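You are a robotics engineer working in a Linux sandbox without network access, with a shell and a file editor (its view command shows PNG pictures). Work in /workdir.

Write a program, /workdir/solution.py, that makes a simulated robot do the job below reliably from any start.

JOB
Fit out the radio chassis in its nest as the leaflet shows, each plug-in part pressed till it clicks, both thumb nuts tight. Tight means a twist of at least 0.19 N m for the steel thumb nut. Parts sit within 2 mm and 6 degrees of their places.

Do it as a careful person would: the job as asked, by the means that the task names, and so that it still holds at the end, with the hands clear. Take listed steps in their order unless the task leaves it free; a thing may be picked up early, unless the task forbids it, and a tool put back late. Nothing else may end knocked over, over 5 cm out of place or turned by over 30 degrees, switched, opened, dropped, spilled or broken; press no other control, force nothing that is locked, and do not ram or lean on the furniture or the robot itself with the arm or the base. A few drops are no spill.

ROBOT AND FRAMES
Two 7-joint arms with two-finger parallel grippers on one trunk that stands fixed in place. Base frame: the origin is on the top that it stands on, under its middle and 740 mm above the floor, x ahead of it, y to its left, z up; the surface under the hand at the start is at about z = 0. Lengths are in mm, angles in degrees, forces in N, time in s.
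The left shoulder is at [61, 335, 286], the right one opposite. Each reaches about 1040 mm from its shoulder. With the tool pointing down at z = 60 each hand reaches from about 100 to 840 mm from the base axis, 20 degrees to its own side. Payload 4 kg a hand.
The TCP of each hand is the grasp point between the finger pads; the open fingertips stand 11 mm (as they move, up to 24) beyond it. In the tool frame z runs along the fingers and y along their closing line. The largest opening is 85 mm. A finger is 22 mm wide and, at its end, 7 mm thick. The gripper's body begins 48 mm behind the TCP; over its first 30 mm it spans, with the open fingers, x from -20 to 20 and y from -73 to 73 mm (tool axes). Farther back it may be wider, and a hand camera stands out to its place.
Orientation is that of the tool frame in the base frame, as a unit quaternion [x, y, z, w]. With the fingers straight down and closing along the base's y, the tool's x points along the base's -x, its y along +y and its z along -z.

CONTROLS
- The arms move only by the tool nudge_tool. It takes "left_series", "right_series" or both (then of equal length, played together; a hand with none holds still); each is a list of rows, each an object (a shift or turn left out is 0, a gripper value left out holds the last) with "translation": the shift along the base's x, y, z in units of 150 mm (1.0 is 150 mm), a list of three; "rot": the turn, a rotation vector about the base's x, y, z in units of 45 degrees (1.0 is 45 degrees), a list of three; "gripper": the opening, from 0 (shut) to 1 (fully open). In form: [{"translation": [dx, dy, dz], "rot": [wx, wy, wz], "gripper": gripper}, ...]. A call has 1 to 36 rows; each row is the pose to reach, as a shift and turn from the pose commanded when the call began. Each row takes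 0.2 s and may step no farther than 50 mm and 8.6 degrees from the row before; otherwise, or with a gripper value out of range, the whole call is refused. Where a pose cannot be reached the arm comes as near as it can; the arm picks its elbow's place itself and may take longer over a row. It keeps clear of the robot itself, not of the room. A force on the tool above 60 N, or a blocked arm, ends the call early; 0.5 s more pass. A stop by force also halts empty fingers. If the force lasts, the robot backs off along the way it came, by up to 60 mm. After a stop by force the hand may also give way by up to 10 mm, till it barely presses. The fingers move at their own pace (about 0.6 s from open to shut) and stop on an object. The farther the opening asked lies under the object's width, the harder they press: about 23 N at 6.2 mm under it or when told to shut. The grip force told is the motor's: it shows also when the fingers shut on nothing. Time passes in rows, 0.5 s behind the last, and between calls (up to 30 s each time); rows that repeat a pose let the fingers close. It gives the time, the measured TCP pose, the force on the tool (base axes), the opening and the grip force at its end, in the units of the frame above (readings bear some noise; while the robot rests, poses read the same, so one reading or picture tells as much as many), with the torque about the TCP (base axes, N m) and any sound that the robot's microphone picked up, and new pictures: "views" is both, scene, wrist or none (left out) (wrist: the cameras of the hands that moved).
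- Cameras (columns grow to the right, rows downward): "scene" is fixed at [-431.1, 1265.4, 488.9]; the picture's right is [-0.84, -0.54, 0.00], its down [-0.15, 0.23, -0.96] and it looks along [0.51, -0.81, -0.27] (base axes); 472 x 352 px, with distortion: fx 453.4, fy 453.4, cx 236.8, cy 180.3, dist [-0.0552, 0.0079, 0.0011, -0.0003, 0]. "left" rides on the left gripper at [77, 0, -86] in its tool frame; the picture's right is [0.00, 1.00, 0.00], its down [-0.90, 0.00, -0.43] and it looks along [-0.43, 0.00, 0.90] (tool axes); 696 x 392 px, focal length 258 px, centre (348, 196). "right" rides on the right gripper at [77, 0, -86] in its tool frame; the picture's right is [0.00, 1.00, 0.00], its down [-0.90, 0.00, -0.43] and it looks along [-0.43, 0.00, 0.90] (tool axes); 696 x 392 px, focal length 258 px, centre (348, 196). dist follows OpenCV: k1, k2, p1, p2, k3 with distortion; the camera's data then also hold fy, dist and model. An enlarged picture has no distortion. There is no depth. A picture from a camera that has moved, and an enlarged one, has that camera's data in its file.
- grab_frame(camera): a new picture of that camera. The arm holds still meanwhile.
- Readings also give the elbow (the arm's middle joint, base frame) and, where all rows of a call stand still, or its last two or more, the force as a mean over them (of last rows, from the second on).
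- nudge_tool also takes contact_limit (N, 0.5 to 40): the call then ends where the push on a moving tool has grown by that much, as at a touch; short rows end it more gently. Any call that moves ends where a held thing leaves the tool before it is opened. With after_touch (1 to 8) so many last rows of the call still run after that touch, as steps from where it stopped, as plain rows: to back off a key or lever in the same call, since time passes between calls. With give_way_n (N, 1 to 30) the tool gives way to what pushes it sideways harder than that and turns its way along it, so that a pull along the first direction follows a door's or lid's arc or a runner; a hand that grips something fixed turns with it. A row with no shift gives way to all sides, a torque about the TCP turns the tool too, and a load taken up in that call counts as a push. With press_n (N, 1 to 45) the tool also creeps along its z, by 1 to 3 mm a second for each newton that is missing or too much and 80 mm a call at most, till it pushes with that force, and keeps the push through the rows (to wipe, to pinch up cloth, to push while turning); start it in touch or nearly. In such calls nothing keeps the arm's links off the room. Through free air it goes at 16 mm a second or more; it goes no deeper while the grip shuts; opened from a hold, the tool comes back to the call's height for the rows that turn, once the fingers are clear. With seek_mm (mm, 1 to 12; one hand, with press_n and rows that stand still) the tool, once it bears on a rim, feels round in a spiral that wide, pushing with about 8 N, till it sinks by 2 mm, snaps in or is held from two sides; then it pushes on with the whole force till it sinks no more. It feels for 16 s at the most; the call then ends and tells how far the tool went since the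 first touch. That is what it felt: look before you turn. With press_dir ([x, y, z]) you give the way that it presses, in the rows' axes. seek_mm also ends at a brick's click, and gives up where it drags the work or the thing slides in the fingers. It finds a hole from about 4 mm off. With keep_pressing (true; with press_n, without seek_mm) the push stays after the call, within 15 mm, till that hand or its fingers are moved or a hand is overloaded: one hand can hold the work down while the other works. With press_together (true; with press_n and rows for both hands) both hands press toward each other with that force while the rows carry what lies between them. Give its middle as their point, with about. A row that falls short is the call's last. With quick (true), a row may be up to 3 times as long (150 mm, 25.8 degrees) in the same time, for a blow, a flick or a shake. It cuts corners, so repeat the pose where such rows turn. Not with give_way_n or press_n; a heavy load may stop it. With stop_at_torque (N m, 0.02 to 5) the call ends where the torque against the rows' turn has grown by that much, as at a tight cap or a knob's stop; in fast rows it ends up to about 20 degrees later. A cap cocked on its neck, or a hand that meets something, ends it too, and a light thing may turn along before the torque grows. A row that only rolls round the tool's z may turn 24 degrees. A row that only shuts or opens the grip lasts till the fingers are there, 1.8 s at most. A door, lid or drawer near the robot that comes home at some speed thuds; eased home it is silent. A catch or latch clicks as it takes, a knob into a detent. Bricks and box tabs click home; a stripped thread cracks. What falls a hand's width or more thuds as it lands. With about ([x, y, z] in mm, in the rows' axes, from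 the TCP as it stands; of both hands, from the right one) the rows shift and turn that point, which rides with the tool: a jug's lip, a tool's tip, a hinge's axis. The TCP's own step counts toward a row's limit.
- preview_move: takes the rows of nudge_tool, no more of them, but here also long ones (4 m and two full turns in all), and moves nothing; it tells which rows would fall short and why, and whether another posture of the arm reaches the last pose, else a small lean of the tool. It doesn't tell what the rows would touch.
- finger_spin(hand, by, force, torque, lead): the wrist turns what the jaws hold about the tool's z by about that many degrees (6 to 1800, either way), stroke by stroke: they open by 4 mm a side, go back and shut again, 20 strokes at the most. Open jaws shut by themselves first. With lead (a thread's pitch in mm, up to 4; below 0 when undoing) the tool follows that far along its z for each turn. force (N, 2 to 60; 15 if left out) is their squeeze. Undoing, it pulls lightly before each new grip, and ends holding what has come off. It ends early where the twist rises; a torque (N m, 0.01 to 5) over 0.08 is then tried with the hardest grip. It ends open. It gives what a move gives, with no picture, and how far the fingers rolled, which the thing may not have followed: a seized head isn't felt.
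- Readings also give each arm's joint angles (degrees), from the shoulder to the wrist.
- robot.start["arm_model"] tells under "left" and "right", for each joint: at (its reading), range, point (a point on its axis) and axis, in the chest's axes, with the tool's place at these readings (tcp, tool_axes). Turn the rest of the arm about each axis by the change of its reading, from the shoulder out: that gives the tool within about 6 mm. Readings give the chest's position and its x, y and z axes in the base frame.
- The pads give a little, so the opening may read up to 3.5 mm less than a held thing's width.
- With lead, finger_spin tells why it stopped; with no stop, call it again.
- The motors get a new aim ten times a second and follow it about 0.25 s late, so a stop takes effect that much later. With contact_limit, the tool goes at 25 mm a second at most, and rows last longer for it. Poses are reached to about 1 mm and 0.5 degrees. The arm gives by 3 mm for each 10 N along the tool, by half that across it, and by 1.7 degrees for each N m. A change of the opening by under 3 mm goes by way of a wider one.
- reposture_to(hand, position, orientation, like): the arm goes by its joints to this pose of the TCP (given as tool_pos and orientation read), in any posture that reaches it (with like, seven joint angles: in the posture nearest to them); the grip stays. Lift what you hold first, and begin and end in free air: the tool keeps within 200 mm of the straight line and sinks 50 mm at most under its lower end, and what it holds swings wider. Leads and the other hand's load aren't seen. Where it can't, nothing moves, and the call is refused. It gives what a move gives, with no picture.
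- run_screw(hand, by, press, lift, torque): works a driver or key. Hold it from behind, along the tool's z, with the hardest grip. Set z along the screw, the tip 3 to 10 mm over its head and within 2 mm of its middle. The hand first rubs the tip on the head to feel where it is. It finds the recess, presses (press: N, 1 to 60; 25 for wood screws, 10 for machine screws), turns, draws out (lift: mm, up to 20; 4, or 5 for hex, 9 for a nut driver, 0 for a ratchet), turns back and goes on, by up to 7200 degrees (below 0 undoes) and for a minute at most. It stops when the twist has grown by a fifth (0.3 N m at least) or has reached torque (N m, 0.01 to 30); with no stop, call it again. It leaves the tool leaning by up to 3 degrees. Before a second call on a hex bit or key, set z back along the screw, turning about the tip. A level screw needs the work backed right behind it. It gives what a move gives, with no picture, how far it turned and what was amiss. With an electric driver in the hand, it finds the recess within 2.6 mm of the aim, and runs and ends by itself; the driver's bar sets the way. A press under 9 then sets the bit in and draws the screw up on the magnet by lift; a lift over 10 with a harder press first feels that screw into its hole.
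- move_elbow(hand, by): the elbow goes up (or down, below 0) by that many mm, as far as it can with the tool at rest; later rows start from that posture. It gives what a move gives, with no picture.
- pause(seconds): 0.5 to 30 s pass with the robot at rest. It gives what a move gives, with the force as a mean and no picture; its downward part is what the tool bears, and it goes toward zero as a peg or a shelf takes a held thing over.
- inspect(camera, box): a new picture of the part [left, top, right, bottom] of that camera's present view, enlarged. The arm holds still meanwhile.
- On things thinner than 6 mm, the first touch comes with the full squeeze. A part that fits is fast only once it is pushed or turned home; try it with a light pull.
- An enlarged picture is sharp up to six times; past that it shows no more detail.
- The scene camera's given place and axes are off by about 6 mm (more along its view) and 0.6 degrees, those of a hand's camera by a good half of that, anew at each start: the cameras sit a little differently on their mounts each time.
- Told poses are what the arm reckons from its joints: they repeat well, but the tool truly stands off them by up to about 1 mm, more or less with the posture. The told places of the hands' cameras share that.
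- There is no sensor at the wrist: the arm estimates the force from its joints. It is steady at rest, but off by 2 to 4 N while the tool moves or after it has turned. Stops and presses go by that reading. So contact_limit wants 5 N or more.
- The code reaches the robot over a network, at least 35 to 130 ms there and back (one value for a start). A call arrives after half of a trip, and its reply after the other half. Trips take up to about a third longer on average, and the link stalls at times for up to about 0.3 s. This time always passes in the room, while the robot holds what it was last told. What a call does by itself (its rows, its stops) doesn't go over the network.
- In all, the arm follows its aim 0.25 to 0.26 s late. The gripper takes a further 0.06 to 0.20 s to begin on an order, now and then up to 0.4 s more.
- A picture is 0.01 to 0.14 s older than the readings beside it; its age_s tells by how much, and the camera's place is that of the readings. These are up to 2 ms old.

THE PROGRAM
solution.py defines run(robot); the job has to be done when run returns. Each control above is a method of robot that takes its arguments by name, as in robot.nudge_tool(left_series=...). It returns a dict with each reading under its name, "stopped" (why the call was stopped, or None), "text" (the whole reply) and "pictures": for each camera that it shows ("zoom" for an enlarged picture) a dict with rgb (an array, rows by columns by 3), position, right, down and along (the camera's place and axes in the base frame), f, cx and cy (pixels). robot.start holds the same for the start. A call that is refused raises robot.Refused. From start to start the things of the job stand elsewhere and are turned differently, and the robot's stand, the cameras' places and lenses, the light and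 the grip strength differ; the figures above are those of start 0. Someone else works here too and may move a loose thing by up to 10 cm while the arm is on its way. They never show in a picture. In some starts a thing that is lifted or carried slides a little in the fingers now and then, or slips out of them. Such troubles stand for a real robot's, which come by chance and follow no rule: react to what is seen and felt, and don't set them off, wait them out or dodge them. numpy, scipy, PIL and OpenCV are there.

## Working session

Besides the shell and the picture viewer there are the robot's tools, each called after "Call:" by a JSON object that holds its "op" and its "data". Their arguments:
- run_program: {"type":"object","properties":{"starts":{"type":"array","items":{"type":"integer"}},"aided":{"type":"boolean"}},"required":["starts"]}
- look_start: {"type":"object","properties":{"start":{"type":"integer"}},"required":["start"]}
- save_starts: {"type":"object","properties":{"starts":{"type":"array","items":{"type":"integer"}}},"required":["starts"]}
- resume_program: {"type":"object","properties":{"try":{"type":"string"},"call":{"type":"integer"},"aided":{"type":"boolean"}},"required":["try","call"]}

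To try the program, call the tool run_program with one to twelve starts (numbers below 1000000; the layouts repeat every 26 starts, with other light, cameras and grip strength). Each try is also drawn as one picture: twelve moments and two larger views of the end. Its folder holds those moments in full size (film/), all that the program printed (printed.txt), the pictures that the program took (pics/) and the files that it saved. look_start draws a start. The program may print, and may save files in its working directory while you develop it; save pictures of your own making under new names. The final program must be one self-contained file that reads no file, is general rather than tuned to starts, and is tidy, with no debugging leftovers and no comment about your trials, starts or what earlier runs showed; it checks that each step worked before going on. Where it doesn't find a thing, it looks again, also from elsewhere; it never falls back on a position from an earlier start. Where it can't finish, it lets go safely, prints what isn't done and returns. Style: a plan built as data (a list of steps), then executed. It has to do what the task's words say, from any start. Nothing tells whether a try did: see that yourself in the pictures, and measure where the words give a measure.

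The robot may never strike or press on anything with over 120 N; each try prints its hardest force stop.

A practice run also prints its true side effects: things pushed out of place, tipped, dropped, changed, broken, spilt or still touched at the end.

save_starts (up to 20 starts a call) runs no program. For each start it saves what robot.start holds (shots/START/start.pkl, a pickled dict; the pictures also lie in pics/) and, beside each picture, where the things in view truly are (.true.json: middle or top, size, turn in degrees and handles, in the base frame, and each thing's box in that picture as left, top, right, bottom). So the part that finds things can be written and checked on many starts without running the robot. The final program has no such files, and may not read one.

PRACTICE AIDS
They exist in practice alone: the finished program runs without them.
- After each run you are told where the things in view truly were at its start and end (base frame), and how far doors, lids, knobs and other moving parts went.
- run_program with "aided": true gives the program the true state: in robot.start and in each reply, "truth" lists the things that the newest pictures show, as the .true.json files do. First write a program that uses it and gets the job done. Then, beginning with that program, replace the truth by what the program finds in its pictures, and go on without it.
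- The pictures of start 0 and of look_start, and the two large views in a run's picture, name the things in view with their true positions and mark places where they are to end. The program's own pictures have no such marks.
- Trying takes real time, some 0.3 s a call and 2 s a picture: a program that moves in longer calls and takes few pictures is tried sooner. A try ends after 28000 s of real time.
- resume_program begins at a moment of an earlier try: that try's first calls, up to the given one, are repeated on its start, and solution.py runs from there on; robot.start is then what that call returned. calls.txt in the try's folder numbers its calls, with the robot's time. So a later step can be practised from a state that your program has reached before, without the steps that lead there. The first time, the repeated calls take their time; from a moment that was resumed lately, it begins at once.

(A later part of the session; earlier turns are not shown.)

View /workdir/start0/pics/000_scene.png

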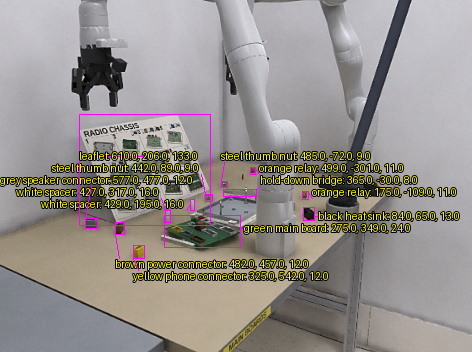

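```bash
cd /workdir && cat dev/mock.py dev/lib.py dev/lg.sh dev/h1.py; ls runs/023_start4 | head -30; cat runs/023_start4/printed.txt | head -60
```

```text
"""A crude stand-in robot, to shake out programming errors."""
import sys,os
SRC=os.environ.get('SRC','/workdir/solution.py');src=open(SRC).read();exec(compile(src,SRC,'exec'))
import json,glob
KINDS={s.kind.name:s.kind for s in PLAN};KINDS['chassis']=CHASSIS
BEN=np.array([172,158,128.]);rng=np.random.default_rng(0)
def rgb_of(t):
    b=tint_of(BEN)+t;g=b[2]-(b[0]+b[1])/3;return np.clip(np.exp([g+b[0],g,g+b[1]])-8,0,255)
class Refused(Exception): pass
class Mock:
    Refused=Refused
    def __init__(s,start,room=None):
        s.start=pickle.load(open(f'/workdir/shots/{start}/start.pkl','rb'));s.t=0
        s.B,s.L=pickle.load(open('/workdir/dev/rooms.pkl','rb'))[start]
        s.q={h:np.array(s.start[h+'_joint angles']) for h in SHOULDER};s.T={h:links(h,s.q[h])[2][0] for h in SHOULDER};s.w={h:85. for h in SHOULDER};s.held={h:None for h in SHOULDER}
        for h in SHOULDER: s.start[h+'_tool_pos']=s.T[h][:3,3].tolist()
        s.ch=s.B@at(-60,0,0,-90);s.things=[Thing(CHASSIS,s.ch)];seen=[]
        if room: s.things=[Thing(KINDS[n],p) for n,p in room];s.ch=s.things[0].pose
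        else:
          for c in('scene','left','right'):
            for t in json.load(open(f'/workdir/shots/{start}/pics/000_{c}.true.json'))['things']:
                if t['name'] in KINDS and t['centre'] not in seen: seen.append(t['centre']);s.things.append(Thing(KINDS[t['name']],at(*t['centre'][:2],12 if t['name']==BOARD.name and t['centre'][2]>20 else 0,t['yaw'])))
          for k in set(x.kind for x in PLAN):
            while sum(t.kind is k for t in s.things)<sum(x.kind is k for x in PLAN):
                p=s.B@at(rng.uniform(-250,130),rng.uniform(-450,450),0,rng.uniform(0,360));r=Room(s.B,s.L);r.things=s.things
                if Space(r.solids()[1:]).distance(p[:3,3]+5*Z)>k.size[0]/2+25 and min(np.linalg.norm(p[:2,3]-x[:2]) for x in SHOULDER.values())<650: s.things.append(Thing(k,p))
        s.spun={};s.calls=0;s.events={}
    def reply(s,stopped=None,text=''):
        s.calls+=1
        if s.calls in s.events: s.events[s.calls](s)
        r=dict(stopped=stopped,text=text,t=s.t)
        for h in SHOULDER:
            r.update({h+'_tool_pos':s.T[h][:3,3].round(1).tolist(),h+'_orientation':Rotation.from_matrix(s.T[h][:3,:3]).as_quat(),h+'_joint angles':s.q[h],h+'_grip_width':round(s.w[h],1),h+'_contact_force':[0,0,0]})
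        return r
    def set(s,h,T,q=None):
        s.T[h]=T
        if q is None:
            c=[j for j in(joints_for(h,T,sw) for sw in range(-60,61,10)) if j is not None];q=min(c,key=lambda j:abs(j-s.q[h])[:6].max()) if c else s.q[h]
        s.q[h]=q
        if s.held[h]: s.held[h][0].pose=T@s.held[h][1]
    def reposture_to(s,hand,position,orientation,like):
        T=pose_of(position);T[:3,:3]=Rotation.from_quat(orientation).as_matrix();s.t+=1.5+abs(np.array(like)-s.q[hand]).max()/16;s.set(hand,T,np.array(like));return s.reply()
    def pause(s,seconds): s.t+=seconds;return s.reply()
    def floor(s,th):
        p=(inverse(s.ch)@th.pose)[:3,3]
        for st in PLAN:
            if st.kind is th.kind and np.hypot(*(p-st.place)[:2])<1.2: return st.place[2]+(6.6 if st.kind is NUT else 0)
        return (30 if abs(p[:2]).max()<70 else 0)+th.pose[2,3]-apply(th.pose,th.kind.outer())[:,2].min()
    def nudge_tool(s,left_series=None,right_series=None,contact_limit=None,**k):
        h='left' if left_series else 'right';rows=left_series or right_series;T0=s.T[h];s.t+=.7+.2*len(rows);prev=np.zeros(3);assert len(rows)<=36;text=''
        for r in rows:
            d=np.array(r.get('translation',[0,0,0]))*150;assert np.linalg.norm(d-prev)<=50;prev=d
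            T=pose_of(turn=np.array(r.get('rot',[0,0,0]))*45)@T0;T[:3,3]=T0[:3,3]+d;s.set(h,T,s.q[h])
            if s.held[h] and contact_limit:
                th=s.held[h][0];f=s.floor(th)
                if th.pose[2,3]<f: s.set(h,shifted(T,(f-th.pose[2,3])*Z));return s.reply('touch','heard: snap' if f==SOCKET_LEVEL and th.kind is not SPACER else '')
            if 'gripper' in r:
                g=r['gripper']*85;assert 0<=g<=85
                if g>s.w[h]: s.held[h]=None
                s.w[h]=g
                for th in s.things[1:]:
                    x,y,l,w,lo,hi=th.kind.blocks[-1];c=apply(inverse(T)@th.pose,corners((x-l/2,y-w/2,lo),(x+l/2,y+w/2,hi)))
                    if g==0 and c[:,0].min()<5 and c[:,0].max()>-5 and abs(c[:,1].mean())<6 and c[:,2].min()<22 and c[:,2].max()>10:
                        s.w[h]=w if th.kind.symmetry==30 else np.ptp(c[:,1]);s.held[h]=th,at(0,-c[:,1].mean())@inverse(T)@th.pose
        s.set(h,T);return s.reply()
    def finger_spin(s,hand,by,force,torque,lead):
        th=min((t for t in s.things if t.kind is NUT),key=lambda t:gap(t.pose,s.T[hand])[0]);s.held[hand]=None;s.w[hand]=33
        d=min(by/360*1.05,th.pose[2,3]-NUT_LEVEL);th.pose=shifted(th.pose,-d*Z);s.t+=d*29;s.set(hand,shifted(s.T[hand],-.65*d*Z))
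        return s.reply(text='the twist at the wrist rose to the torque asked for' if th.pose[2,3]<NUT_LEVEL+.01 else '')
    def grab_frame(s,camera): return {'pictures':{camera:s.render(camera,257.7,348,196)}}
    def inspect(s,camera,box):
        l,t,r,b=box;assert 0<=l<r<=696 and 0<=t<b<=392;k=min(696/(r-l),392/(b-t))
        return {'pictures':{'zoom':s.render(camera,257.7*k,348+(348-(l+r)/2)*k,196+(196-(t+b)/2)*k)}}
    def render(s,h,f,cx,cy):
        C=s.T[h]@CAMERA;p=dict(rgb=np.zeros((392,696,3),np.uint8),right=C[:3,0],down=C[:3,1],along=C[:3,2],position=C[:3,3],f=f,cx=cx,cy=cy)
        v=View(p);im=np.full((392,696,3),150,np.uint8)
        def fill(P,col):
            if ((P-v.eye)@C[:3,2]).min()>10 and abs(v.project(P)).max()<1e4: cv2.fillConvexPoly(im,cv2.convexHull(np.rint(v.project(P)*16).astype(np.int32)),[float(c) for c in col],cv2.LINE_8,4)
            else: im[v.cover(P,0)>0]=col
        fill(apply(s.B,corners((-400,-600,0),(400,600,0))),BEN)
        bl=[]
        for th in s.things:
            for i,b in enumerate(th.kind.blocks): bl.append((th,b,i))
        def key(e): th,b,i=e;return (apply(th.pose,(0,0,b[5]))[2] if th.kind in(CHASSIS,BOARD) and i==0 else 100+apply(th.pose,(0,0,b[4]))[2])
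        for th,b,i in sorted(bl,key=key):
            if np.linalg.norm(th.pose[:3,3]-v.eye)>900: continue
            so=block_solid(th.pose,*b);P=apply(so.pose,corners(-np.array(so.half),so.half));col=rgb_of(th.kind.tint)*(1 if i==0 else 1.15 if th.kind is not BOARD else 2)
            if th.kind.symmetry==30:
                ring=np.array([apply(th.pose@at(yaw=a),[(b[2]/2*(.936 if th.kind is NUT else 1),0,z) for z in(b[4]+7*(th.kind is NUT),b[5])]) for a in range(0,360,10)])
                fill(ring.reshape(-1,3),col*.75);fill(ring[:,1],col);fill(np.array([apply(th.pose@at(yaw=a),(3.3,0,b[5])) for a in range(0,360,10)]),col*.3)
            else:
                for ax in range(3):
                    for sg in(1,-1):
                        n=sg*so.pose[:3,ax];F=P[(P-so.pose[:3,3])@n>0]
                        if (v.eye-F[0])@n>0: fill(F,np.clip(col*(1 if n[2]>.7 else .62+.15*abs(n[0])),0,255))
            if th.kind in(CHASSIS,BOARD,BRIDGE) and i==0:
                if th.kind is CHASSIS:
                    for r,c in(((0,0,178,150,25,25),.75),((0,0,172.6,144.1,14,14),1.15)): fill(block_solid(th.pose,*r).points(),np.clip(col*c,0,255))
                    for x,y in((77,60),(-77,60),(77,-60),(-77,-60),(0,45),(0,-45),(0,0)): fill(np.array([apply(th.pose@at(x,y,0,a),(5,0,20)) for a in range(0,360,20)]),col*.7)
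                    fill(apply(th.pose,RED_PIN+corners((-2,-2,0),(2,2,0))),(200,30,30))
                if th.kind is BOARD:
                    for k,x,y in SOCKETS:
                        fill(block_solid(th.pose,x,y,k.size[0]+5.8,k.size[1]+5.8,k.rim+1.6,k.rim+1.6).points(),(220,220,220));fill(block_solid(th.pose,x,y,k.size[0]+1,k.size[1]+1,k.rim+1.6,k.rim+1.6).points(),col)
        fill(apply(s.L,LEAFLET_SHEET),(215,212,200))
        p['rgb']=np.clip(cv2.GaussianBlur(im,(0,0),.7)+rng.normal(0,1.5,im.shape),0,255).astype(np.uint8);s.t+=0;return p
    def report(s):
        bad=[st.title for st in PLAN if not any(t.kind is st.kind and np.linalg.norm((inverse(s.ch)@t.pose)[:3,3]-st.place)<1.5 for t in s.things)];print('not in place:',bad)
if __name__=='__main__':
    for a in sys.argv[1:]:
        d=f'/tmp/mock_{a.replace("/","_")}';os.system(f'rm -rf {d}; mkdir -p {d}')
        if a.isdigit(): m=Mock(int(a))
        else:
            r=pickle.load(open(glob.glob(f'/workdir/runs/{a}/*room.pkl')[0],'rb'));r=r if len(r)>2 else r[0];m=Mock(int(a.split('start')[1])%26,r[2]);m.B,m.L=r[0],r[1]
        os.chdir(d);print('==',a);run(m);m.report()
import sys,pickle,glob,json,time,os
sys.path.insert(0,'/workdir/dev')
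exec(compile(''.join(open(f).read() for f in sorted(glob.glob('/workdir/src/*.py'))),'/workdir/all.py','exec'))
open('/workdir/all.py','w').write(''.join(open(f).read() for f in sorted(glob.glob('/workdir/src/*.py'))))
np.set_printoptions(precision=2,suppress=True,linewidth=170)
def load(f): return pickle.load(open(f,'rb'))
KINDS={s.kind.name:s.kind for s in PLAN}
def true_things(s):
    out=[]
    for c in('scene','left','right'):
        for t in json.load(open(f'/workdir/shots/{s}/pics/000_{c}.true.json'))['things']:
            if not any(u['name']==t['name'] and u['centre']==t['centre'] for u in out): out.append(t)
    return out
def draw(view,shape,pose,sc=2,im=None,col=(255,0,255)):
    if im is None: im=cv2.resize(view.rgb[:,:,::-1].astype(np.uint8),None,fx=sc,fy=sc,interpolation=cv2.INTER_CUBIC)
    rows,px,n=view.outline(shape,pose)
    for p in px[view.shows(px)]: cv2.circle(im,tuple(np.rint((p+.5)*sc-.5).astype(int)),1,col,-1)
    return im
def note(*a): pass
def keep(*a): pass
def fat(x):
    if isinstance(x,dict) and 'view' in x:
        v=View(dict(rgb=cv2.imdecode(x['jpg'],1),right=x['told'][:3,0],down=x['told'][:3,1],along=x['told'][:3,2],position=x['told'][:3,3],f=x['f'],cx=x['middle'][0]+.5,cy=x['middle'][1]+.5))
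        v.pose=x['pose'];v.hidden=np.unpackbits(x['hidden'])[:v.hidden.size].reshape(v.hidden.shape)
        if x['bench'] is not None: v.tints=tint_of(v.soft)-x['bench'];v.bare=is_bare(v.tints)
        return v
    if isinstance(x,dict) and 'bits' in x: return np.unpackbits(x['bits'])[:np.prod(x['shape'])].reshape(x['shape'])>0
    if isinstance(x,list): return [fat(y) for y in x]
    return x
def kept(f):
    d,t=load(f);return fat(d),t
KINDS['chassis']=CHASSIS
#!/bin/bash
grep -v '^\S* \S*       \|kept' /workdir/runs/$1/log.txt | sed 's/[()]//g; s/\([0-9]\.[0-9][0-9]\)[0-9]*/\1/g; s/  */ /g' | cut -c1-${2:-190}
from lib import *
ims=[]
for n in sys.argv[2:]:
    f=glob.glob(f'/workdir/runs/{sys.argv[1]}*/{n}_*.pkl')[0];d,t=kept(f);v=d[0]
    if 'held' in f: im=draw(v,KINDS[d[1]].shape,d[2]@d[3],sc=1)
    elif 'hover' in f: im=draw(v,KINDS[d[1]].shape,d[3],sc=1)
    elif 'seated' in f: im=draw(v,KINDS[d[1]].shape,d[2],sc=1)
    else: im=v.rgb[:,:,::-1].astype(np.uint8).copy()
    cv2.putText(im,os.path.basename(f)[:-4],(5,20),0,.7,(0,0,255),2);ims.append(im)
while len(ims)%3: ims.append(ims[0]*0)
cv2.imwrite('/workdir/pics/m.png',np.vstack([np.hstack(ims[i:i+3]) for i in range(0,len(ims),3)]))
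001_blob.pkl
002_blob.pkl
003_blob.pkl
004_blob.pkl
005_blob.pkl
006_blob.pkl
007_blob.pkl
008_blob.pkl
009_blob.pkl
010_blob.pkl
011_blob.pkl
012_blob.pkl
013_blob.pkl
014_blob.pkl
015_blob.pkl
016_blob.pkl
017_blob.pkl
018_blob.pkl
019_blob.pkl
020_blob.pkl
021_blob.pkl
022_blob.pkl
023_blob.pkl
024_blob.pkl
025_blob.pkl
026_room.pkl
027_hover.pkl
028_held.pkl
029_hover.pkl
030_held.pkl
FAILED grey speaker connector into its socket the grey speaker connector is out of reach
FAILED yellow phone connector into its socket the hand did not reach its place: None
FAILED blue wireless module into its socket there is no free way for the arm
FAILED black heat sink into its socket there is no free way for the arm
FAILED orange relay into its socket there is no free way for the arm
FAILED green blade fuse into its socket the hand did not reach its place: stopped in row 1 (left hand): the held thing left the tool; the commanded pose is now the measured one
FAILED red blade fuse into its socket there is no free way for the arm
FAILED second spacer onto its stud there is no free way for the arm
FAILED bridge onto the spacers the hand did not reach its place: stopped in row 1 (left hand): the held thing left the tool; the commanded pose is now the measured one
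FAILED second thumb nut tight not found: steel thumb nut
done
robot time 1578.6 real 1311 cpu 179
```

```bash
cd /workdir && dev/lg.sh 023_start4 170 | grep -v identify | head -190; tail -20 runs/023_start4/printed.txt; ls runs/023_start4 | grep -v pkl
```

```text
[7 #4] scan [] [ 246.11 -146.73] [ 507.66 -143.88]
[33 #16] calibrate [ 2.01 1.64 0.01 0.8 -0.27 -0.73 -0.06 0.16 0.1 ] 0.86
[33 #16] chassis [ 192.43 -140.65 0. ] -90.07 [-0.37, 4.06]
[74 #29] calibrate [-0.45 -0.72 -0.18 -1.29 4.17 -7.54 -0.28 0.14 0.26] 0.84
[74 #29] chassis [ 191.71 -140.2 0. ] -90.25 [3.82, -0.37]
[78 #44] scan ['brown power connector', 'grey speaker connector', 'yellow phone connector', 'blue wireless module', 'gold shield can', 'black heat sink', 'green blade fus
[92 #51] scan ['brown power connector', 'grey speaker connector', 'yellow phone connector', 'gold shield can', 'green blade fuse', 'white spacer'] [ 246.39 -141.18] [ 505
[101 #58] scan ['brown power connector', 'gold shield can', 'green blade fuse'] [ 246.55 -140.56] [ 505.56 -142.63]
[113 #64] scan ['brown power connector', 'green blade fuse'] [ 246.48 -141.02] [ 505.56 -142.63]
[118 #68] scan ['brown power connector'] [ 246.54 -141.01] [ 505.5 -142.77]
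[136 #75] scan [] [ 246.6 -140.96] [ 505.59 -142.78]
[136 #75] STEP board onto the studs, red ring over the red pin left pitch 0 cost 9 final True [221.74 70.99 12.71]
[154 #80] hover green main board 0.64 0.87 [-0.01 -0.13 -0.06] 0.21
[173 #87] in hand green main board [ 0.2 0.1 0.47 -0.17 0.16 0.06] 0.88
[183 #92] thread on 0, 0 0.4 [0.44 0.11]
[186 #95] board seated [ 0.34 0.32 20.22] [-0.08 0.11 -0.26] 0.75
[186 #95] STEP brown power connector into its socket right pitch 0 cost 4 final True [ 70.22 107.71 0. ]
[201 #100] hover brown power connector 0.76 0.88 [0.6 0.3 0. ] 0.02
[214 #107] in hand brown power connector [-0. -0.15 1.08 0. 0. -0.08] 0.52
[214 #107] board [-0.19 -0.05 0.41] 0.91
[219 #110] plug 0, 0 9 7.3 [ 0.05 -0.01] []
[223 #113] plug 0, 0 9 7.0 [0.15 0.09] []
[228 #116] plug 1.3, 0 9 6.7 [1.05 0.29] []
[233 #119] plug -1.3, 0 9 6.6 [ 0.05 -0.31] []
[237 #122] plug 0, 1 9 6.8 [0.1 0.65] []
[242 #125] plug 0, -1 9 6.6 [ 0.35 -0.41] []
[242 #125] TROUBLE the brown power connector does not click into its socket
[251 #130] in hand brown power connector [-0. -0.14 0.56 0. 0. -0.07] 0.84
[258 #134] set down 2.17
[261 #136] STEP brown power connector into its socket right pitch 0 cost 2 final True [ 70.82 108.01 0. ]
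[263 #139] hover brown power connector 0.72 0.90 [-0.66 0.21 0. ] 0.00
[276 #146] in hand brown power connector [-0. -0.09 -0.1 0. 0. -0.06] 0.58
[276 #146] board [ 0.09 -0.18 0.49] 0.91
[282 #149] plug 0, 0 9 4.8 [ 0.25 -0.35] []
[284 #150] plug 0, 0 14 3.2 [ 0.3 -0.31] []
[287 #151] plug 0, 0 19 -0.1 [ 0.16 -0.06] ['snap']
[290 #154] seated brown power connector ['snap']
[290 #154] STEP grey speaker connector into its socket left pitch 16 cost 27 final True [232.3 391.13 0. ]
[296 #157] hover grey speaker connector 0.71 0.75 [-0.6 -0.14 0. ] 0.09
[318 #166] in hand grey speaker connector [-0. 0.06 -1.64 -0. -0. 0.09] 0.83
[318 #166] board [-0.13 -0.38 0.29] 0.97
[324 #169] plug 0, 0 9 5.2 [0.09 0.22] []
[327 #170] plug 0, 0 14 3.4 [-0.11 0.12] []
[330 #171] plug 0, 0 19 -0.2 [-0.81 -0.39] ['snap']
[334 #173] TROUBLE the hand did not reach its place: None
[337 #176] TROUBLE the grey speaker connector is out of reach
[339 #178] TROUBLE the grey speaker connector is out of reach
[342 #180] TROUBLE the grey speaker connector is out of reach
[344 #182] TROUBLE the grey speaker connector is out of reach
[346 #184] TROUBLE the grey speaker connector is out of reach
[348 #186] TROUBLE the grey speaker connector is out of reach
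[350 #188] TROUBLE the grey speaker connector is out of reach
[352 #190] STEP yellow phone connector into its socket right pitch 16 cost 34 final True [ 73.32 255.23 0. ]
[375 #196] hover yellow phone connector 0.75 0.86 [ 0.6 -1.91 0. ] 0.15
[382 #200] TROUBLE the hand did not reach its place: None
[385 #203] STEP silver tuner into its socket left pitch 0 cost 3 final True [ 336.37 -211.17 0. ]
[406 #211] hover silver tuner 0.75 1.0 [ 1.05 -0.39 0. ] 0.04
[417 #218] in hand silver tuner [ 0. 0.15 0.55 0. -0. 0.14] 0.74
[417 #218] board [ 0.27 -0.49 0.31] 0.77
[424 #221] plug 0, 0 9 0.1 [-0.08 0.04] ['snap']
[427 #224] seated silver tuner ['snap']
[427 #224] STEP blue wireless module into its socket right pitch 16 cost 29 final True [ 150.1 -505.89 0. ]
[427 #224] TROUBLE there is no free way for the arm
[431 #226] STEP gold shield can into its socket left pitch 0 cost 2 final True [ 286.19 -309.08 0. ]
[437 #229] hover gold shield can 0.53 0.56 [0.71 2. 0. ] 0.02
[450 #236] in hand gold shield can [ 0. 0.11 0.33 -0. 0. 0.07] 0.47
[450 #236] board [ 0.13 -0.43 0.35] 0.94
[456 #239] plug 0, 0 9 -0.0 [0.04 0.15] ['snap']
[459 #242] seated gold shield can ['snap', 'pop']
[459 #242] STEP black heat sink into its socket right pitch 0 cost 10 final True [ 344.12 -448.24 0. ]
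[459 #242] TROUBLE there is no free way for the arm
[464 #245] STEP orange relay into its socket left pitch 0 cost 2 final True [ 208.99 -292.07 0. ]
[469 #248] hover orange relay 0.88 1.0 [ 1.13 -1.13 0. ] 0.10
[481 #256] in hand orange relay [ 0. -0.13 -1.73 0. 0. -0.01] 0.95
[481 #256] board [ 0.29 -0.53 0.31] 0.97
[488 #259] plug 0, 0 9 3.7 [-0.02 -0.22] []
[491 #260] plug 0, 0 14 0.1 [-0.51 -0.32] ['snap']
[494 #263] seated orange relay ['snap']
[494 #263] STEP orange relay into its socket left pitch 0 cost 7 final True [ -39.78 -255.94 0. ]
[494 #263] TROUBLE there is no free way for the arm
[501 #266] STEP green blade fuse into its socket left pitch 0 cost 8 final True [ 278.86 -345.76 0. ]
[508 #269] hover green blade fuse 0.93 1.0 [-0.96 0.38 0. ] 0.19
[515 #273] TROUBLE the green blade fuse left the fingers
[517 #275] STEP red blade fuse into its socket left pitch 10 cost 11 final False [ 166.47 -332.03 0. ]
[523 #278] hover red blade fuse 0.90 1.0 [ 1.98 -0.35 0. ] 0.00
[537 #283] REFUSED reposture_to [64.21, -147.85, 128.76] [85.35, 38.33, 0.0, 86.98, -7.28, 62.51, -36.54] it found no way there; nothing moved
[537 #283] TROUBLE the robot refused a move: it found no way there; nothing moved
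[543 #286] in hand red blade fuse [-0. -0.11 -1.19 0. -0. -0.02] 0.45
[550 #290] set down 0.21
[555 #293] STEP first spacer onto its stud left pitch 0 cost 3 final True [327.3 102.13 0. ]
[563 #296] hover white spacer 0.95 0.96 [0.03 0.53 0. ] 1.06e-22
[575 #303] in hand white spacer [ 0. -0.05 0.34 -0. 0. 0.01] 0.77
[584 #308] thread on 0, 0 0.4 [ 0.16 -0.04]
[588 #311] seated white spacer ['snap']
[588 #311] STEP second spacer onto its stud right pitch 16 cost 24 final True [ 62.98 201.07 0. ]
[588 #311] TROUBLE there is no free way for the arm
[592 #313] STEP bridge onto the spacers left pitch 0 cost 1 final True [339.79 -87.67 0. ]
[596 #316] hover hold-down bridge 0.93 1.0 [0.7 0.08 0. ] 0.02
[604 #320] TROUBLE the hold-down bridge left the fingers
[606 #322] STEP first thumb nut tight left pitch 0 cost 3 final True [ 218.33 -341.07 0. ]
[611 #325] hover steel thumb nut 0.77 0.90 [1.39 0.11 0. ] 0.0
[624 #332] in hand steel thumb nut [-0. 0.18 -0.5 0. 0. 0. ] 0.86
[630 #337] thread on 0, 0 6.3 [-0.44 -0.27]
[691 #339] spun 3.84 0.75 [-0.66 -0.09 3.99] : [0.07, 0.23, 0.05] | right_grip_width: 13.9 | right_grip_force: 33.0 | right_joint angles: [133.5, 28.3, -2.2, 87.6, 1.1, 6
[763 #342] spun 1.13 0.76 [-0.65 0.39 3.71] [-0.12, 0.01, 0.04] | right_grip_width: 13.9 | right_grip_force: 32.9 | right_joint angles: [133.4, 28.3, -2.2, 87.6, 1.1, 64.
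[815 #345] spun 0.19 0.83 [-0.78 0.21 2.3 ] 32.2 | right_joint angles: [133.4, 28.3, -2.2, 87.6, 1.1, 64.3, -101.1] | right_elbow: [-72.8, -182.0, 656.0] | chest position
[828 #348] STEP second thumb nut tight right pitch 0 cost 13 final False [ 402.85 -426.61 0. ]
[850 #355] hover steel thumb nut 0.76 0.86 [-0.27 0.08 0. ] 0.0
[861 #361] in hand steel thumb nut [-0. -0.17 0.12 -0. 0. -0. ] 0.83
[868 #365] set down 0.05
[871 #367] STEP second thumb nut tight left pitch 0 cost 2 final True [ 322.7 -262.85 0. ]
[885 #373] hover steel thumb nut 0.92 0.97 [-1.07 0.58 0. ] 0.0
[892 #377] TROUBLE the fingers did not close on the steel thumb nut
[897 #380] STEP second thumb nut tight left pitch 0 cost 1 final True [ 321.63 -262.27 0. ]
[899 #383] hover steel thumb nut 0.0 0.0 [0. 0. 0.] 0.0
[899 #383] TROUBLE the steel thumb nut is no longer where it was
[914 #395] scan ['steel thumb nut'] [ 246.6 -140.71] [ 506.03 -143. ]
[936 #407] scan ['steel thumb nut'] [ 246.62 -140.59] [ 506.03 -142.99]
[941 #414] scan ['steel thumb nut'] [ 246.59 -140.6 ] [ 505.63 -142.76]
[949 #419] scan ['steel thumb nut'] [ 246.56 -140.55] [ 505.64 -142.76]
[949 #419] survey trouble there is no free way for the arm
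[972 #429] scan ['steel thumb nut'] [ 246.57 -140.48] [ 505.42 -143.54]
[977 #434] scan ['steel thumb nut'] [ 246.48 -139.91] [ 505.42 -143.54]
[984 #439] scan ['steel thumb nut'] [ 246.54 -140.12] [ 505.42 -143.49]
[991 #444] scan ['steel thumb nut'] [ 246.57 -140.3 ] [ 505.73 -143.56]
[998 #450] scan ['steel thumb nut'] [ 246.59 -140.27] [ 505.81 -143.2 ]
[1005 #456] scan ['steel thumb nut'] [ 246.62 -140.27] [ 505.78 -143.29]
[1023 #465] scan ['steel thumb nut'] [ 246.67 -140.27] [ 505.85 -143.23]
[1030 #471] scan ['steel thumb nut'] [ 246.68 -140.27] [ 505.63 -143.12]
[1039 #478] scan ['steel thumb nut'] [ 246.69 -140.38] [ 505.51 -143.17]
[1039 #478] TROUBLE not found: steel thumb nut
[1046 #488] scan ['steel thumb nut'] [ 246.69 -140.39] [ 505.42 -143. ]
[1054 #494] scan ['steel thumb nut'] [ 246.73 -140.39] [ 505.51 -143.01]
[1064 #501] scan ['steel thumb nut'] [ 246.72 -140.38] [ 505.48 -143.08]
[1072 #508] scan ['steel thumb nut'] [ 246.73 -140.42] [ 505.41 -143.07]
[1079 #513] scan ['steel thumb nut'] [ 246.7 -140.41] [ 505.41 -143.07]
[1086 #518] scan ['steel thumb nut'] [ 246.69 -140.36] [ 505.34 -143.08]
[1092 #523] scan ['steel thumb nut'] [ 246.69 -140.41] [ 505.45 -143.09]
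[1099 #529] scan ['steel thumb nut'] [ 246.71 -140.42] [ 505.44 -143.13]
[1106 #535] scan ['steel thumb nut'] [ 246.71 -140.4 ] [ 505.35 -143.18]
[1123 #544] scan ['steel thumb nut'] [ 246.75 -140.42] [ 505.39 -143.08]
[1134 #550] scan ['steel thumb nut'] [ 246.74 -140.42] [ 505.35 -143.02]
[1146 #558] scan ['steel thumb nut'] [ 246.73 -140.43] [ 505.42 -142.96]
[1154 #564] scan ['steel thumb nut'] [ 246.74 -140.47] [ 505.36 -142.97]
[1168 #571] scan ['steel thumb nut'] [ 246.8 -140.5] [ 505.38 -142.97]
[1168 #571] TROUBLE not found: steel thumb nut
[1178 #580] scan ['steel thumb nut'] [ 246.8 -140.49] [ 505.46 -143.11]
[1201 #592] scan ['steel thumb nut'] [ 246.82 -140.49] [ 505.46 -143.11]
[1206 #598] scan ['steel thumb nut'] [ 246.83 -140.5 ] [ 505.39 -143.07]
[1214 #603] scan ['steel thumb nut'] [ 246.82 -140.5 ] [ 505.39 -143.07]
[1214 #603] survey trouble there is no free way for the arm
[1238 #613] scan ['steel thumb nut'] [ 246.82 -140.5 ] [ 505.38 -143.33]
[1244 #618] scan ['steel thumb nut'] [ 246.78 -140.38] [ 505.38 -143.33]
[1251 #623] scan ['steel thumb nut'] [ 246.81 -140.4 ] [ 505.38 -143.34]
[1258 #628] scan ['steel thumb nut'] [ 246.82 -140.41] [ 505.46 -143.38]
[1266 #634] scan ['steel thumb nut'] [ 246.83 -140.41] [ 505.49 -143.28]
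[1274 #640] scan ['steel thumb nut'] [ 246.85 -140.41] [ 505.48 -143.31]
[1291 #649] scan ['steel thumb nut'] [ 246.88 -140.42] [ 505.51 -143.25]
[1304 #655] scan ['steel thumb nut'] [ 246.89 -140.41] [ 505.48 -143.25]
[1312 #660] scan ['steel thumb nut'] [ 246.89 -140.41] [ 505.46 -143.2 ]
[1312 #660] TROUBLE not found: steel thumb nut
[1322 #670] scan ['steel thumb nut'] [ 246.9 -140.42] [ 505.46 -143.1 ]
[1330 #676] scan ['steel thumb nut'] [ 246.91 -140.42] [ 505.46 -143.17]
[1338 #683] scan ['steel thumb nut'] [ 246.93 -140.43] [ 505.51 -143.12]
[1346 #690] scan ['steel thumb nut'] [ 246.93 -140.43] [ 505.55 -143.2 ]
[1351 #695] scan ['steel thumb nut'] [ 246.89 -140.44] [ 505.53 -143.2 ]
[1362 #704] scan ['steel thumb nut'] [ 246.88 -140.43] [ 505.53 -143.2 ]
[1370 #710] scan ['steel thumb nut'] [ 246.88 -140.41] [ 505.48 -143.21]
[1379 #715] scan ['steel thumb nut'] [ 246.88 -140.43] [ 505.53 -143.23]
[1387 #722] scan ['steel thumb nut'] [ 246.9 -140.44] [ 505.55 -143.26]
[1395 #727] scan ['steel thumb nut'] [ 246.9 -140.44] [ 505.51 -143.25]
[1413 #735] scan ['steel thumb nut'] [ 246.91 -140.44] [ 505.52 -143.22]
[1425 #742] scan ['steel thumb nut'] [ 246.92 -140.45] [ 505.52 -143.22]
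[1438 #748] scan ['steel thumb nut'] [ 246.92 -140.43] [ 505.5 -143.2]
[1448 #754] scan ['steel thumb nut'] [ 246.92 -140.47] [ 505.46 -143.21]
[1448 #754] TROUBLE not found: steel thumb nut
[1456 #764] scan ['steel thumb nut'] [ 246.92 -140.47] [ 505.45 -143.14]
[1465 #770] scan ['steel thumb nut'] [ 246.92 -140.48] [ 505.45 -143.19]
[1472 #777] scan ['steel thumb nut'] [ 246.94 -140.49] [ 505.49 -143.16]
[1488 #783] scan ['steel thumb nut'] [ 246.94 -140.49] [ 505.48 -143.15]
[1496 #788] scan ['steel thumb nut'] [ 246.95 -140.51] [ 505.53 -143.17]
[1504 #794] scan ['steel thumb nut'] [ 246.95 -140.52] [ 505.55 -143.19]
[1510 #799] scan ['steel thumb nut'] [ 246.94 -140.51] [ 505.52 -143.18]
[1524 #808] scan ['steel thumb nut'] [ 246.9 -140.51] [ 505.51 -143.18]
[1532 #814] scan ['steel thumb nut'] [ 246.89 -140.51] [ 505.51 -143.18]
[1544 #824] scan ['steel thumb nut'] [ 246.87 -140.53] [ 505.51 -143.18]
[1552 #828] scan ['steel thumb nut'] [ 246.87 -140.51] [ 505.51 -143.17]
[1558 #835] scan ['steel thumb nut'] [ 246.87 -140.51] [ 505.54 -143.06]
[1566 #840] scan ['steel thumb nut'] [ 246.87 -140.5 ] [ 505.53 -143.07]
[1574 #847] scan ['steel thumb nut'] [ 246.87 -140.5 ] [ 505.51 -143.07]
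FAILED grey speaker connector into its socket the grey speaker connector is out of reach
FAILED yellow phone connector into its socket the hand did not reach its place: None
FAILED blue wireless module into its socket there is no free way for the arm
FAILED black heat sink into its socket there is no free way for the arm
FAILED orange relay into its socket there is no free way for the arm
FAILED green blade fuse into its socket the hand did not reach its place: stopped in row 1 (left hand): the held thing left the tool; the commanded pose is now the measured one
FAILED red blade fuse into its socket there is no free way for the arm
FAILED second spacer onto its stud there is no free way for the arm
FAILED bridge onto the spacers the hand did not reach its place: stopped in row 1 (left hand): the held thing left the tool; the commanded pose is now the measured one
FAILED second thumb nut tight not found: steel thumb nut
done
robot time 1578.6 real 1311 cpu 179
calls.txt
film
film.png
log.txt
pics
printed.txt
solution.py
```

```bash
cd /workdir && dev/lg.sh 022_start1 170 | grep -v identify | head -150; cat runs/022_start1/printed.txt; cat dev/b3.py dev/s1.py
```

```text
[12 #5] scan [] [352.98 158.76] [562.61 223.51]
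[37 #17] calibrate [ 0.36 2.64 -0.17 0.13 -1.43 0.16 0.06 0.14 0.24] 0.81
[37 #17] chassis [292.72 160.88 0. ] -90.24 [-0.36, 3.41]
[75 #30] calibrate [ 1.18 -0.5 0.37 -2.26 -3.06 2.83 0.2 -0.15 -0.46] 0.85
[75 #30] chassis [292.21 159.7 0. ] -89.87 [4.00, -0.34]
[79 #46] scan ['silver tuner', 'black heat sink', 'orange relay', 'white spacer', 'steel thumb nut'] [350.56 162.56] [559.75 224.21]
[94 #54] scan ['white spacer'] [349.28 161.85] [559.59 224.21]
[101 #57] scan ['white spacer'] [349. 161.95] [559.59 224.22]
[106 #63] scan [] [348.88 161.88] [559.59 224.22]
[106 #63] STEP board onto the studs, red ring over the red pin right pitch 8 cost 9 final True [292.4 381.75 12.56]
[115 #66] hover green main board 0.84 0.85 [ 0.33 1.05 -0.09] 0.46
[128 #73] in hand green main board [-0.33 0.17 -0.18 0.01 -0.01 0.2 ] 0.93
[138 #78] thread on 0, 0 0.6 [-0.41 -0.08]
[141 #81] board seated [-0.18 0.06 20.61] [-0.13 -0.23 -0.11] 0.76
[141 #81] STEP brown power connector into its socket left pitch 0 cost 4 final True [438.1 513.76 0. ]
[150 #84] hover brown power connector 0.85 0.90 [ 0.85 -0.21 0. ] 0.02
[165 #92] in hand brown power connector [ 0. 0.16 0.18 -0. -0. 0.09] 0.48
[165 #92] board [-0.27 0.4 0.24] 0.83
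[171 #95] plug 0, 0 9 5.0 [-0.32 0.29] []
[173 #96] plug 0, 0 14 3.4 [-0.42 0.29] []
[176 #97] plug 0, 0 19 -0.1 [-0.42 -0.01] ['snap']
[179 #100] seated brown power connector ['snap']
[179 #100] STEP grey speaker connector into its socket left pitch 0 cost 4 final True [154.37 673.17 0. ]
[186 #103] hover grey speaker connector 0.76 0.82 [1.23 0.86 0. ] 0.02
[200 #110] in hand grey speaker connector [ 0. -0.03 -1.72 0. 0. -0.05] 0.80
[200 #110] board [-0.08 -0.07 0.43] 0.96
[206 #113] plug 0, 0 9 4.8 [0.03 0.21] []
[208 #114] plug 0, 0 14 3.3 [0.23 0.01] []
[211 #115] plug 0, 0 19 -0.3 [ 0.13 -0.09] ['snap']
[214 #118] seated grey speaker connector ['snap']
[214 #118] STEP yellow phone connector into its socket left pitch 0 cost 3 final True [316.05 542.44 0. ]
[220 #121] hover yellow phone connector 0.81 0.83 [ 0.86 -0.09 0. ] 0.13
[232 #128] in hand yellow phone connector [-0. -0.17 -0.24 0. 0. -0.07] 0.67
[232 #128] board [-0.29 -0.27 0.23] 0.97
[238 #131] plug 0, 0 9 4.1 [-0.96 0.18] []
[242 #132] plug 0, 0 14 -0.1 [-0.71 0.43] ['snap']
[244 #135] seated yellow phone connector ['snap']
[244 #135] STEP silver tuner into its socket right pitch 0 cost 7 final True [ 400.27 -347.91 0. ]
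[251 #138] hover silver tuner 0.76 1.0 [ 0.04 -0.02 0. ] 0.07
[271 #147] in hand silver tuner [ 0. 0.24 -1.57 -0. 0. 0.19] 0.81
[271 #147] board [-0.18 0.01 0.38] 0.69
[278 #150] plug 0, 0 9 0.1 [0.48 0.1 ] ['snap']
[281 #153] seated silver tuner ['snap']
[281 #153] STEP blue wireless module into its socket left pitch 8 cost 10 final True [548.25 -39.43 0. ]
[291 #158] hover blue wireless module 0.89 1.0 [-0.41 -1.71 0. ] 0.10
[304 #166] in hand blue wireless module [-0. -0.37 -2.17 0. -0. -0.22] 0.73
[304 #166] board [-0.26 0.24 0.58] 0.76
[310 #169] plug 0, 0 9 5.8 [-0.82 -0.13] []
[315 #172] plug 0, 0 9 5.2 [-0.95 0.34] []
[320 #175] plug 1.3, 0 9 5.4 [-0.58 -0.07] []
[325 #178] plug -1.3, 0 9 5.3 [-1.32 0.08] []
[330 #181] plug 0, 1 9 5.3 [-0.81 0.98] []
[339 #186] plug 0, -1 9 1.9 [-0.81 -0.32] ['snap']
[342 #189] seated blue wireless module ['snap']
[342 #189] STEP gold shield can into its socket right pitch 0 cost 2 final True [457.26 -58.13 0. ]
[347 #192] hover gold shield can 0.77 0.92 [-0.82 0.29 0. ] 0.49
[363 #200] in hand gold shield can [ 0. -0. 0.18 -0. -0. 0.07] 0.62
[363 #200] board [-0.06 0.25 0.26] 0.93
[370 #203] plug 0, 0 9 0.1 [-0.33 0.14] ['snap']
[373 #206] seated gold shield can ['snap']
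[373 #206] STEP black heat sink into its socket right pitch 0 cost 2 final True [ 526.2 -180.27 0. ]
[377 #209] hover black heat sink 0.53 0.75 [-0.5 0.07 0. ] 0.00
[390 #217] in hand black heat sink [-0. 0.01 0.96 0. -0. -0.01] 0.60
[390 #217] board [ 0.11 -0.01 0.27] 0.61
[398 #220] plug 0, 0 9 0.3 [0.03 0.08] ['snap']
[401 #223] seated black heat sink ['snap']
[401 #223] STEP orange relay into its socket right pitch 0 cost 2 final True [ 385.78 -254.31 0. ]
[406 #226] hover orange relay 0.85 1.0 [-0.13 -0.21 0. ] 0.19
[418 #233] in hand orange relay [-0. -0. -1.47 -0. 0. 0. ] 0.76
[418 #233] board [0.04 0.17 0.21] 0.89
[426 #237] plug 0, 0 9 4.0 [0.57 0.08] []
[430 #238] plug 0, 0 14 0.0 [ 0.28 -0.02] ['snap']
[433 #241] seated orange relay ['snap']
[433 #241] STEP orange relay into its socket left pitch 0 cost 5 final True [ 254.89 -147.43 0. ]
[445 #246] hover orange relay 0.85 1.0 [-1.29 -1.39 0. ] 0.14
[457 #253] in hand orange relay [ 0. -0.24 0.44 0. 0. -0.11] 0.72
[457 #253] board [-0.28 0.27 0.29] 0.95
[464 #257] plug 0, 0 9 3.9 [-0.68 -0.46] []
[467 #258] plug 0, 0 14 -0.1 [-0.63 -0.21] ['snap']
[470 #261] seated orange relay ['snap']
[470 #261] STEP green blade fuse into its socket left pitch 0 cost 4 final True [248.74 -85.25 0. ]
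[475 #264] hover green blade fuse 0.95 1.0 [-1.73 -0.98 0. ] 0.15
[486 #271] in hand green blade fuse [ 0. -0.06 -1.08 0. 0. -0.02] 0.62
[486 #271] board [-0.25 0.04 0.29] 0.58
[492 #274] plug 0, 0 9 3.5 [-0.22 -0.13] []
[495 #275] plug 0, 0 14 -0.4 [-0.22 0.07] ['snap']
[498 #278] seated green blade fuse ['snap']
[498 #278] STEP red blade fuse into its socket left pitch 0 cost 2 final True [185.74 10.66 0. ]
[501 #281] hover red blade fuse 0.97 1.0 [-1.52 -0.37 0. ] 0.06
[512 #288] in hand red blade fuse [ 0. -0.12 -1.34 0. 0. -0.04] 0.77
[512 #288] board [-0.35 0.12 0.34] 0.54
[517 #291] plug 0, 0 9 3.8 [-0.05 0.03] []
[520 #292] plug 0, 0 14 -0.6 [-0.04 0.03] ['snap']
[523 #295] seated red blade fuse ['snap']
[523 #295] STEP first spacer onto its stud right pitch 0 cost 1 final True [398.87 205.96 0. ]
[534 #300] hover white spacer 0.97 0.97 [-0.43 0.61 0. ] 9.81e-23
[543 #307] in hand white spacer [ 0. 0.09 0.35 -0. 0. 0.01] 0.61
[554 #312] thread on 0, 0 0.3 [-0.34 0.06]
[556 #315] seated white spacer ['snap']
[556 #315] STEP second spacer onto its stud right pitch 16 cost 21 final True [144.09 316. 0. ]
[564 #318] hover white spacer 0.0 None [-1.19 -0.49 0. ] 6.99e-21
[564 #318] TROUBLE the white spacer is no longer where it was
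[568 #321] REFUSED reposture_to [165.88, 270.02, 340.07] [80.0, 46.36, -0.0, 29.98, -0.0, 103.64, -80.0] it found no way there; nothing moved
[568 #321] survey trouble the robot refused a move: it found no way there; nothing moved
[568 #321] REFUSED reposture_to [146.77, 161.69, 340.07] [80.0, 26.22, -0.0, 66.13, -0.0, 87.63, -80.0] it found no way there; nothing moved
[568 #321] survey trouble the robot refused a move: it found no way there; nothing moved
[568 #321] REFUSED reposture_to [165.88, 270.02, 340.07] [80.0, 46.36, -0.0, 29.98, -0.0, 103.64, -160.0] it found no way there; nothing moved
[568 #321] survey trouble the robot refused a move: it found no way there; nothing moved
[581 #329] scan [] [348.48 161.98] [559.63 224.22]
[581 #329] STEP second spacer onto its stud right pitch 16 cost 21 final True [142.56 314.18 0. ]
[595 #334] hover white spacer 0.0 None [0.43 0.91 0. ] 0.0
[595 #334] TROUBLE the white spacer is no longer where it was
[602 #342] scan [] [348.62 161.99] [559.63 224.22]
[602 #342] STEP second spacer onto its stud right pitch 16 cost 20 final True [143.44 315.83 0. ]
[607 #345] hover white spacer 0.0 None [-0.49 -0.36 0. ] 0.0
[607 #345] TROUBLE the white spacer is no longer where it was
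[614 #353] scan [] [348.55 162.04] [559.63 224.22]
[614 #353] STEP second spacer onto its stud right pitch 16 cost 20 final True [143.07 315.9 0. ]
[618 #356] hover white spacer 0.0 None [-0.33 -0.47 0. ] 0.0
[618 #356] TROUBLE the white spacer is no longer where it was
[625 #364] scan [] [348.57 162.07] [559.63 224.22]
[625 #364] STEP second spacer onto its stud right pitch 16 cost 20 final True [143.38 315.83 0. ]
[630 #367] hover white spacer 0.0 None [-0.64 -0.42 0. ] 0.0
[630 #367] TROUBLE the white spacer is no longer where it was
[637 #375] scan [] [348.57 162.09] [559.63 224.22]
[637 #375] STEP second spacer onto its stud right pitch 16 cost 20 final True [143.4 316.12 0. ]
[641 #378] hover white spacer 0.0 None [-0.68 -0.67 0. ] 7.58e-22
[641 #378] TROUBLE the white spacer is no longer where it was
[648 #386] scan [] [348.64 162.08] [559.63 224.22]
[648 #386] STEP second spacer onto its stud right pitch 16 cost 20 final True [143.6 315.89 0. ]
[653 #389] hover white spacer 0.0 None [-0.93 -0.35 0. ] 1.68e-22
[653 #389] TROUBLE the white spacer is no longer where it was
[660 #397] scan [] [348.63 162.05] [559.63 224.22]
[660 #397] STEP second spacer onto its stud right pitch 16 cost 20 final True [143.37 315.91 0. ]
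[665 #400] hover white spacer 0.0 None [-0.25 -0.65 0. ] 0.0
[665 #400] TROUBLE the white spacer is no longer where it was
[668 #403] STEP bridge onto the spacers right pitch 0 cost 2 final True [356.1 -5.81 0. ]
[674 #406] hover hold-down bridge 0.89 1.0 [-1.04 0.49 0. ] 0.32
[685 #413] in hand hold-down bridge [-0.05 0.17 0.17 0.13 -0.76 -0.07] 0.85
[693 #418] thread on 0, 0 -0.6 [ 0.09 -0.03]
[696 #421] seated hold-down bridge ['snap']
[696 #421] STEP first thumb nut tight right pitch 0 cost 2 final True [ 394.23 -169.35 0. ]
[702 #424] hover steel thumb nut 0.79 0.90 [-1.54 0.45 0. ] 0.0
[713 #431] in hand steel thumb nut [-0. 0.18 -0.29 -0. 0. -0. ] 0.74
[720 #436] thread on 0, 0 6.2 [-0.53 0.76]
[783 #438] spun 2.98 0.79 [-0.48 -0.18 3.75] que: [-0.27, 0.12, -0.12] | right_grip_width: 38.1 | right_grip_force: 0.0 | right_joint angles: [82.3, 53.5, 32.3, 67.4, -28
[855 #441] spun 0.97 0.79 [-0.68 -0.17 4.43] rque: [0.03, -0.05, 0.17] | right_grip_width: 37.7 | right_grip_force: 0.1 | right_joint angles: [81.4, 53.0, 29.4, 67.1, -25
[896 #444] spun 0.29 0.71 [-0.64 -0.83 1.75] ce: 0.1 | right_joint angles: [74.4, 51.3, 14.5, 67.2, -12.5, 62.5, -107.9] | right_elbow: [153.9, -13.8, 546.9] | chest posi
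[923 #447] STEP second thumb nut tight left pitch 20 cost 15 final False [ 150.17 -331.04 0. ]
[944 #453] hover steel thumb nut 0.64 0.86 [-0.48 -2.52 0. ] 0.0
FAILED second spacer onto its stud the white spacer is no longer where it was
done
robot time 1244.8 real 1065 cpu 57
from lib import *
from multiprocessing import Pool
K=list(dict.fromkeys(PARTS))
def one(f):
    (v,layer,res),tr=kept(f)
    r=[(*recognise(v,k,layer),k) for k in K];r=[(s*shown(v,k,p)**3,p,k) for s,p,k in r if p is not None]
    if not r: return None
    r.sort(key=lambda r:-r[0]);s,p,k=r[0]
    room=load(os.path.dirname(f)+'/room.pkl')[2]
    T={}
    for g in glob.glob(os.path.dirname(f)+'/*blob.pkl'):
        for t in load(g)[1] or []: T[t['name'],tuple(np.round(t['centre']))]=t
    ok=any(t['name']==k.name and np.linalg.norm(t['centre'][:2]-p[:2,3])<7 for t in T.values())
    return ok,round(float(s),2),f.split('/')[-2][4:]+'/'+f[-12:-9],k.name[:10],[(k.name[:6],round(float(s),2)) for s,p,k in r[1:2]],np.round([settle([v],k,p,1)[1],filled(v,k,p),apartness(v,k,p),shown(v,k,p)],2)
fs=[f for a in sys.argv[1:] for f in sorted(glob.glob(f'/workdir/runs/{a}*/*_blob.pkl')) if not f.endswith('001_blob.pkl')]
with Pool(2) as p: R=[r for r in p.map(one,fs) if r]
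print('true',len([r for r in R if r[0]]),np.percentile([r[1] for r in R if r[0]],[5,25,50]))
for r in sorted(R,key=lambda r:r[:2]):
    if r[0] and r[1]<.55 or not r[0] and r[1]>.25: print(*r)
from lib import *
for d in sorted(glob.glob(f'/workdir/runs/{sys.argv[1]}*')):
    truth={}
    for f in sorted(glob.glob(d+'/*_blob.pkl')):
        for t in load(f)[1] or []: truth[t['name'],tuple(np.round(t['centre']))]=t
    r=load(d+'/room.pkl');out=[];mx=0
    for n,p in r[2][1:]:
        c=[t for t in truth.values() if t['name']==n]
        if not c: out.append(f'{n}: no truth');continue
        t=min(c,key=lambda t:np.linalg.norm(np.array(t['centre'][:2])-p[:2,3]));e=np.linalg.norm(np.array(t['centre'][:2])-p[:2,3]);k=KINDS[n]
        a=0 if k.symmetry==30 else (yaw_of(p)-t['yaw']+k.symmetry/2)%k.symmetry-k.symmetry/2
        if e>2.5 or abs(a)>3: out.append(f'{n[:12]} {e:.1f} {a:.0f}')
        else: mx=max(mx,e)
    sc=[eval(l.split('] ',2)[2].replace('np.float64','')) for l in open(d+'/log.txt') if ' identify ' in l]
    best=sorted(round(float(max(s for _,s in x)),2) for x in sc if x)
    print(d.split('/')[-1],round(mx,1),out,[b for b in best if .3<b<.65], 'others',sorted({t['name'] for t in truth.values() if t['name'] not in KINDS}))
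```

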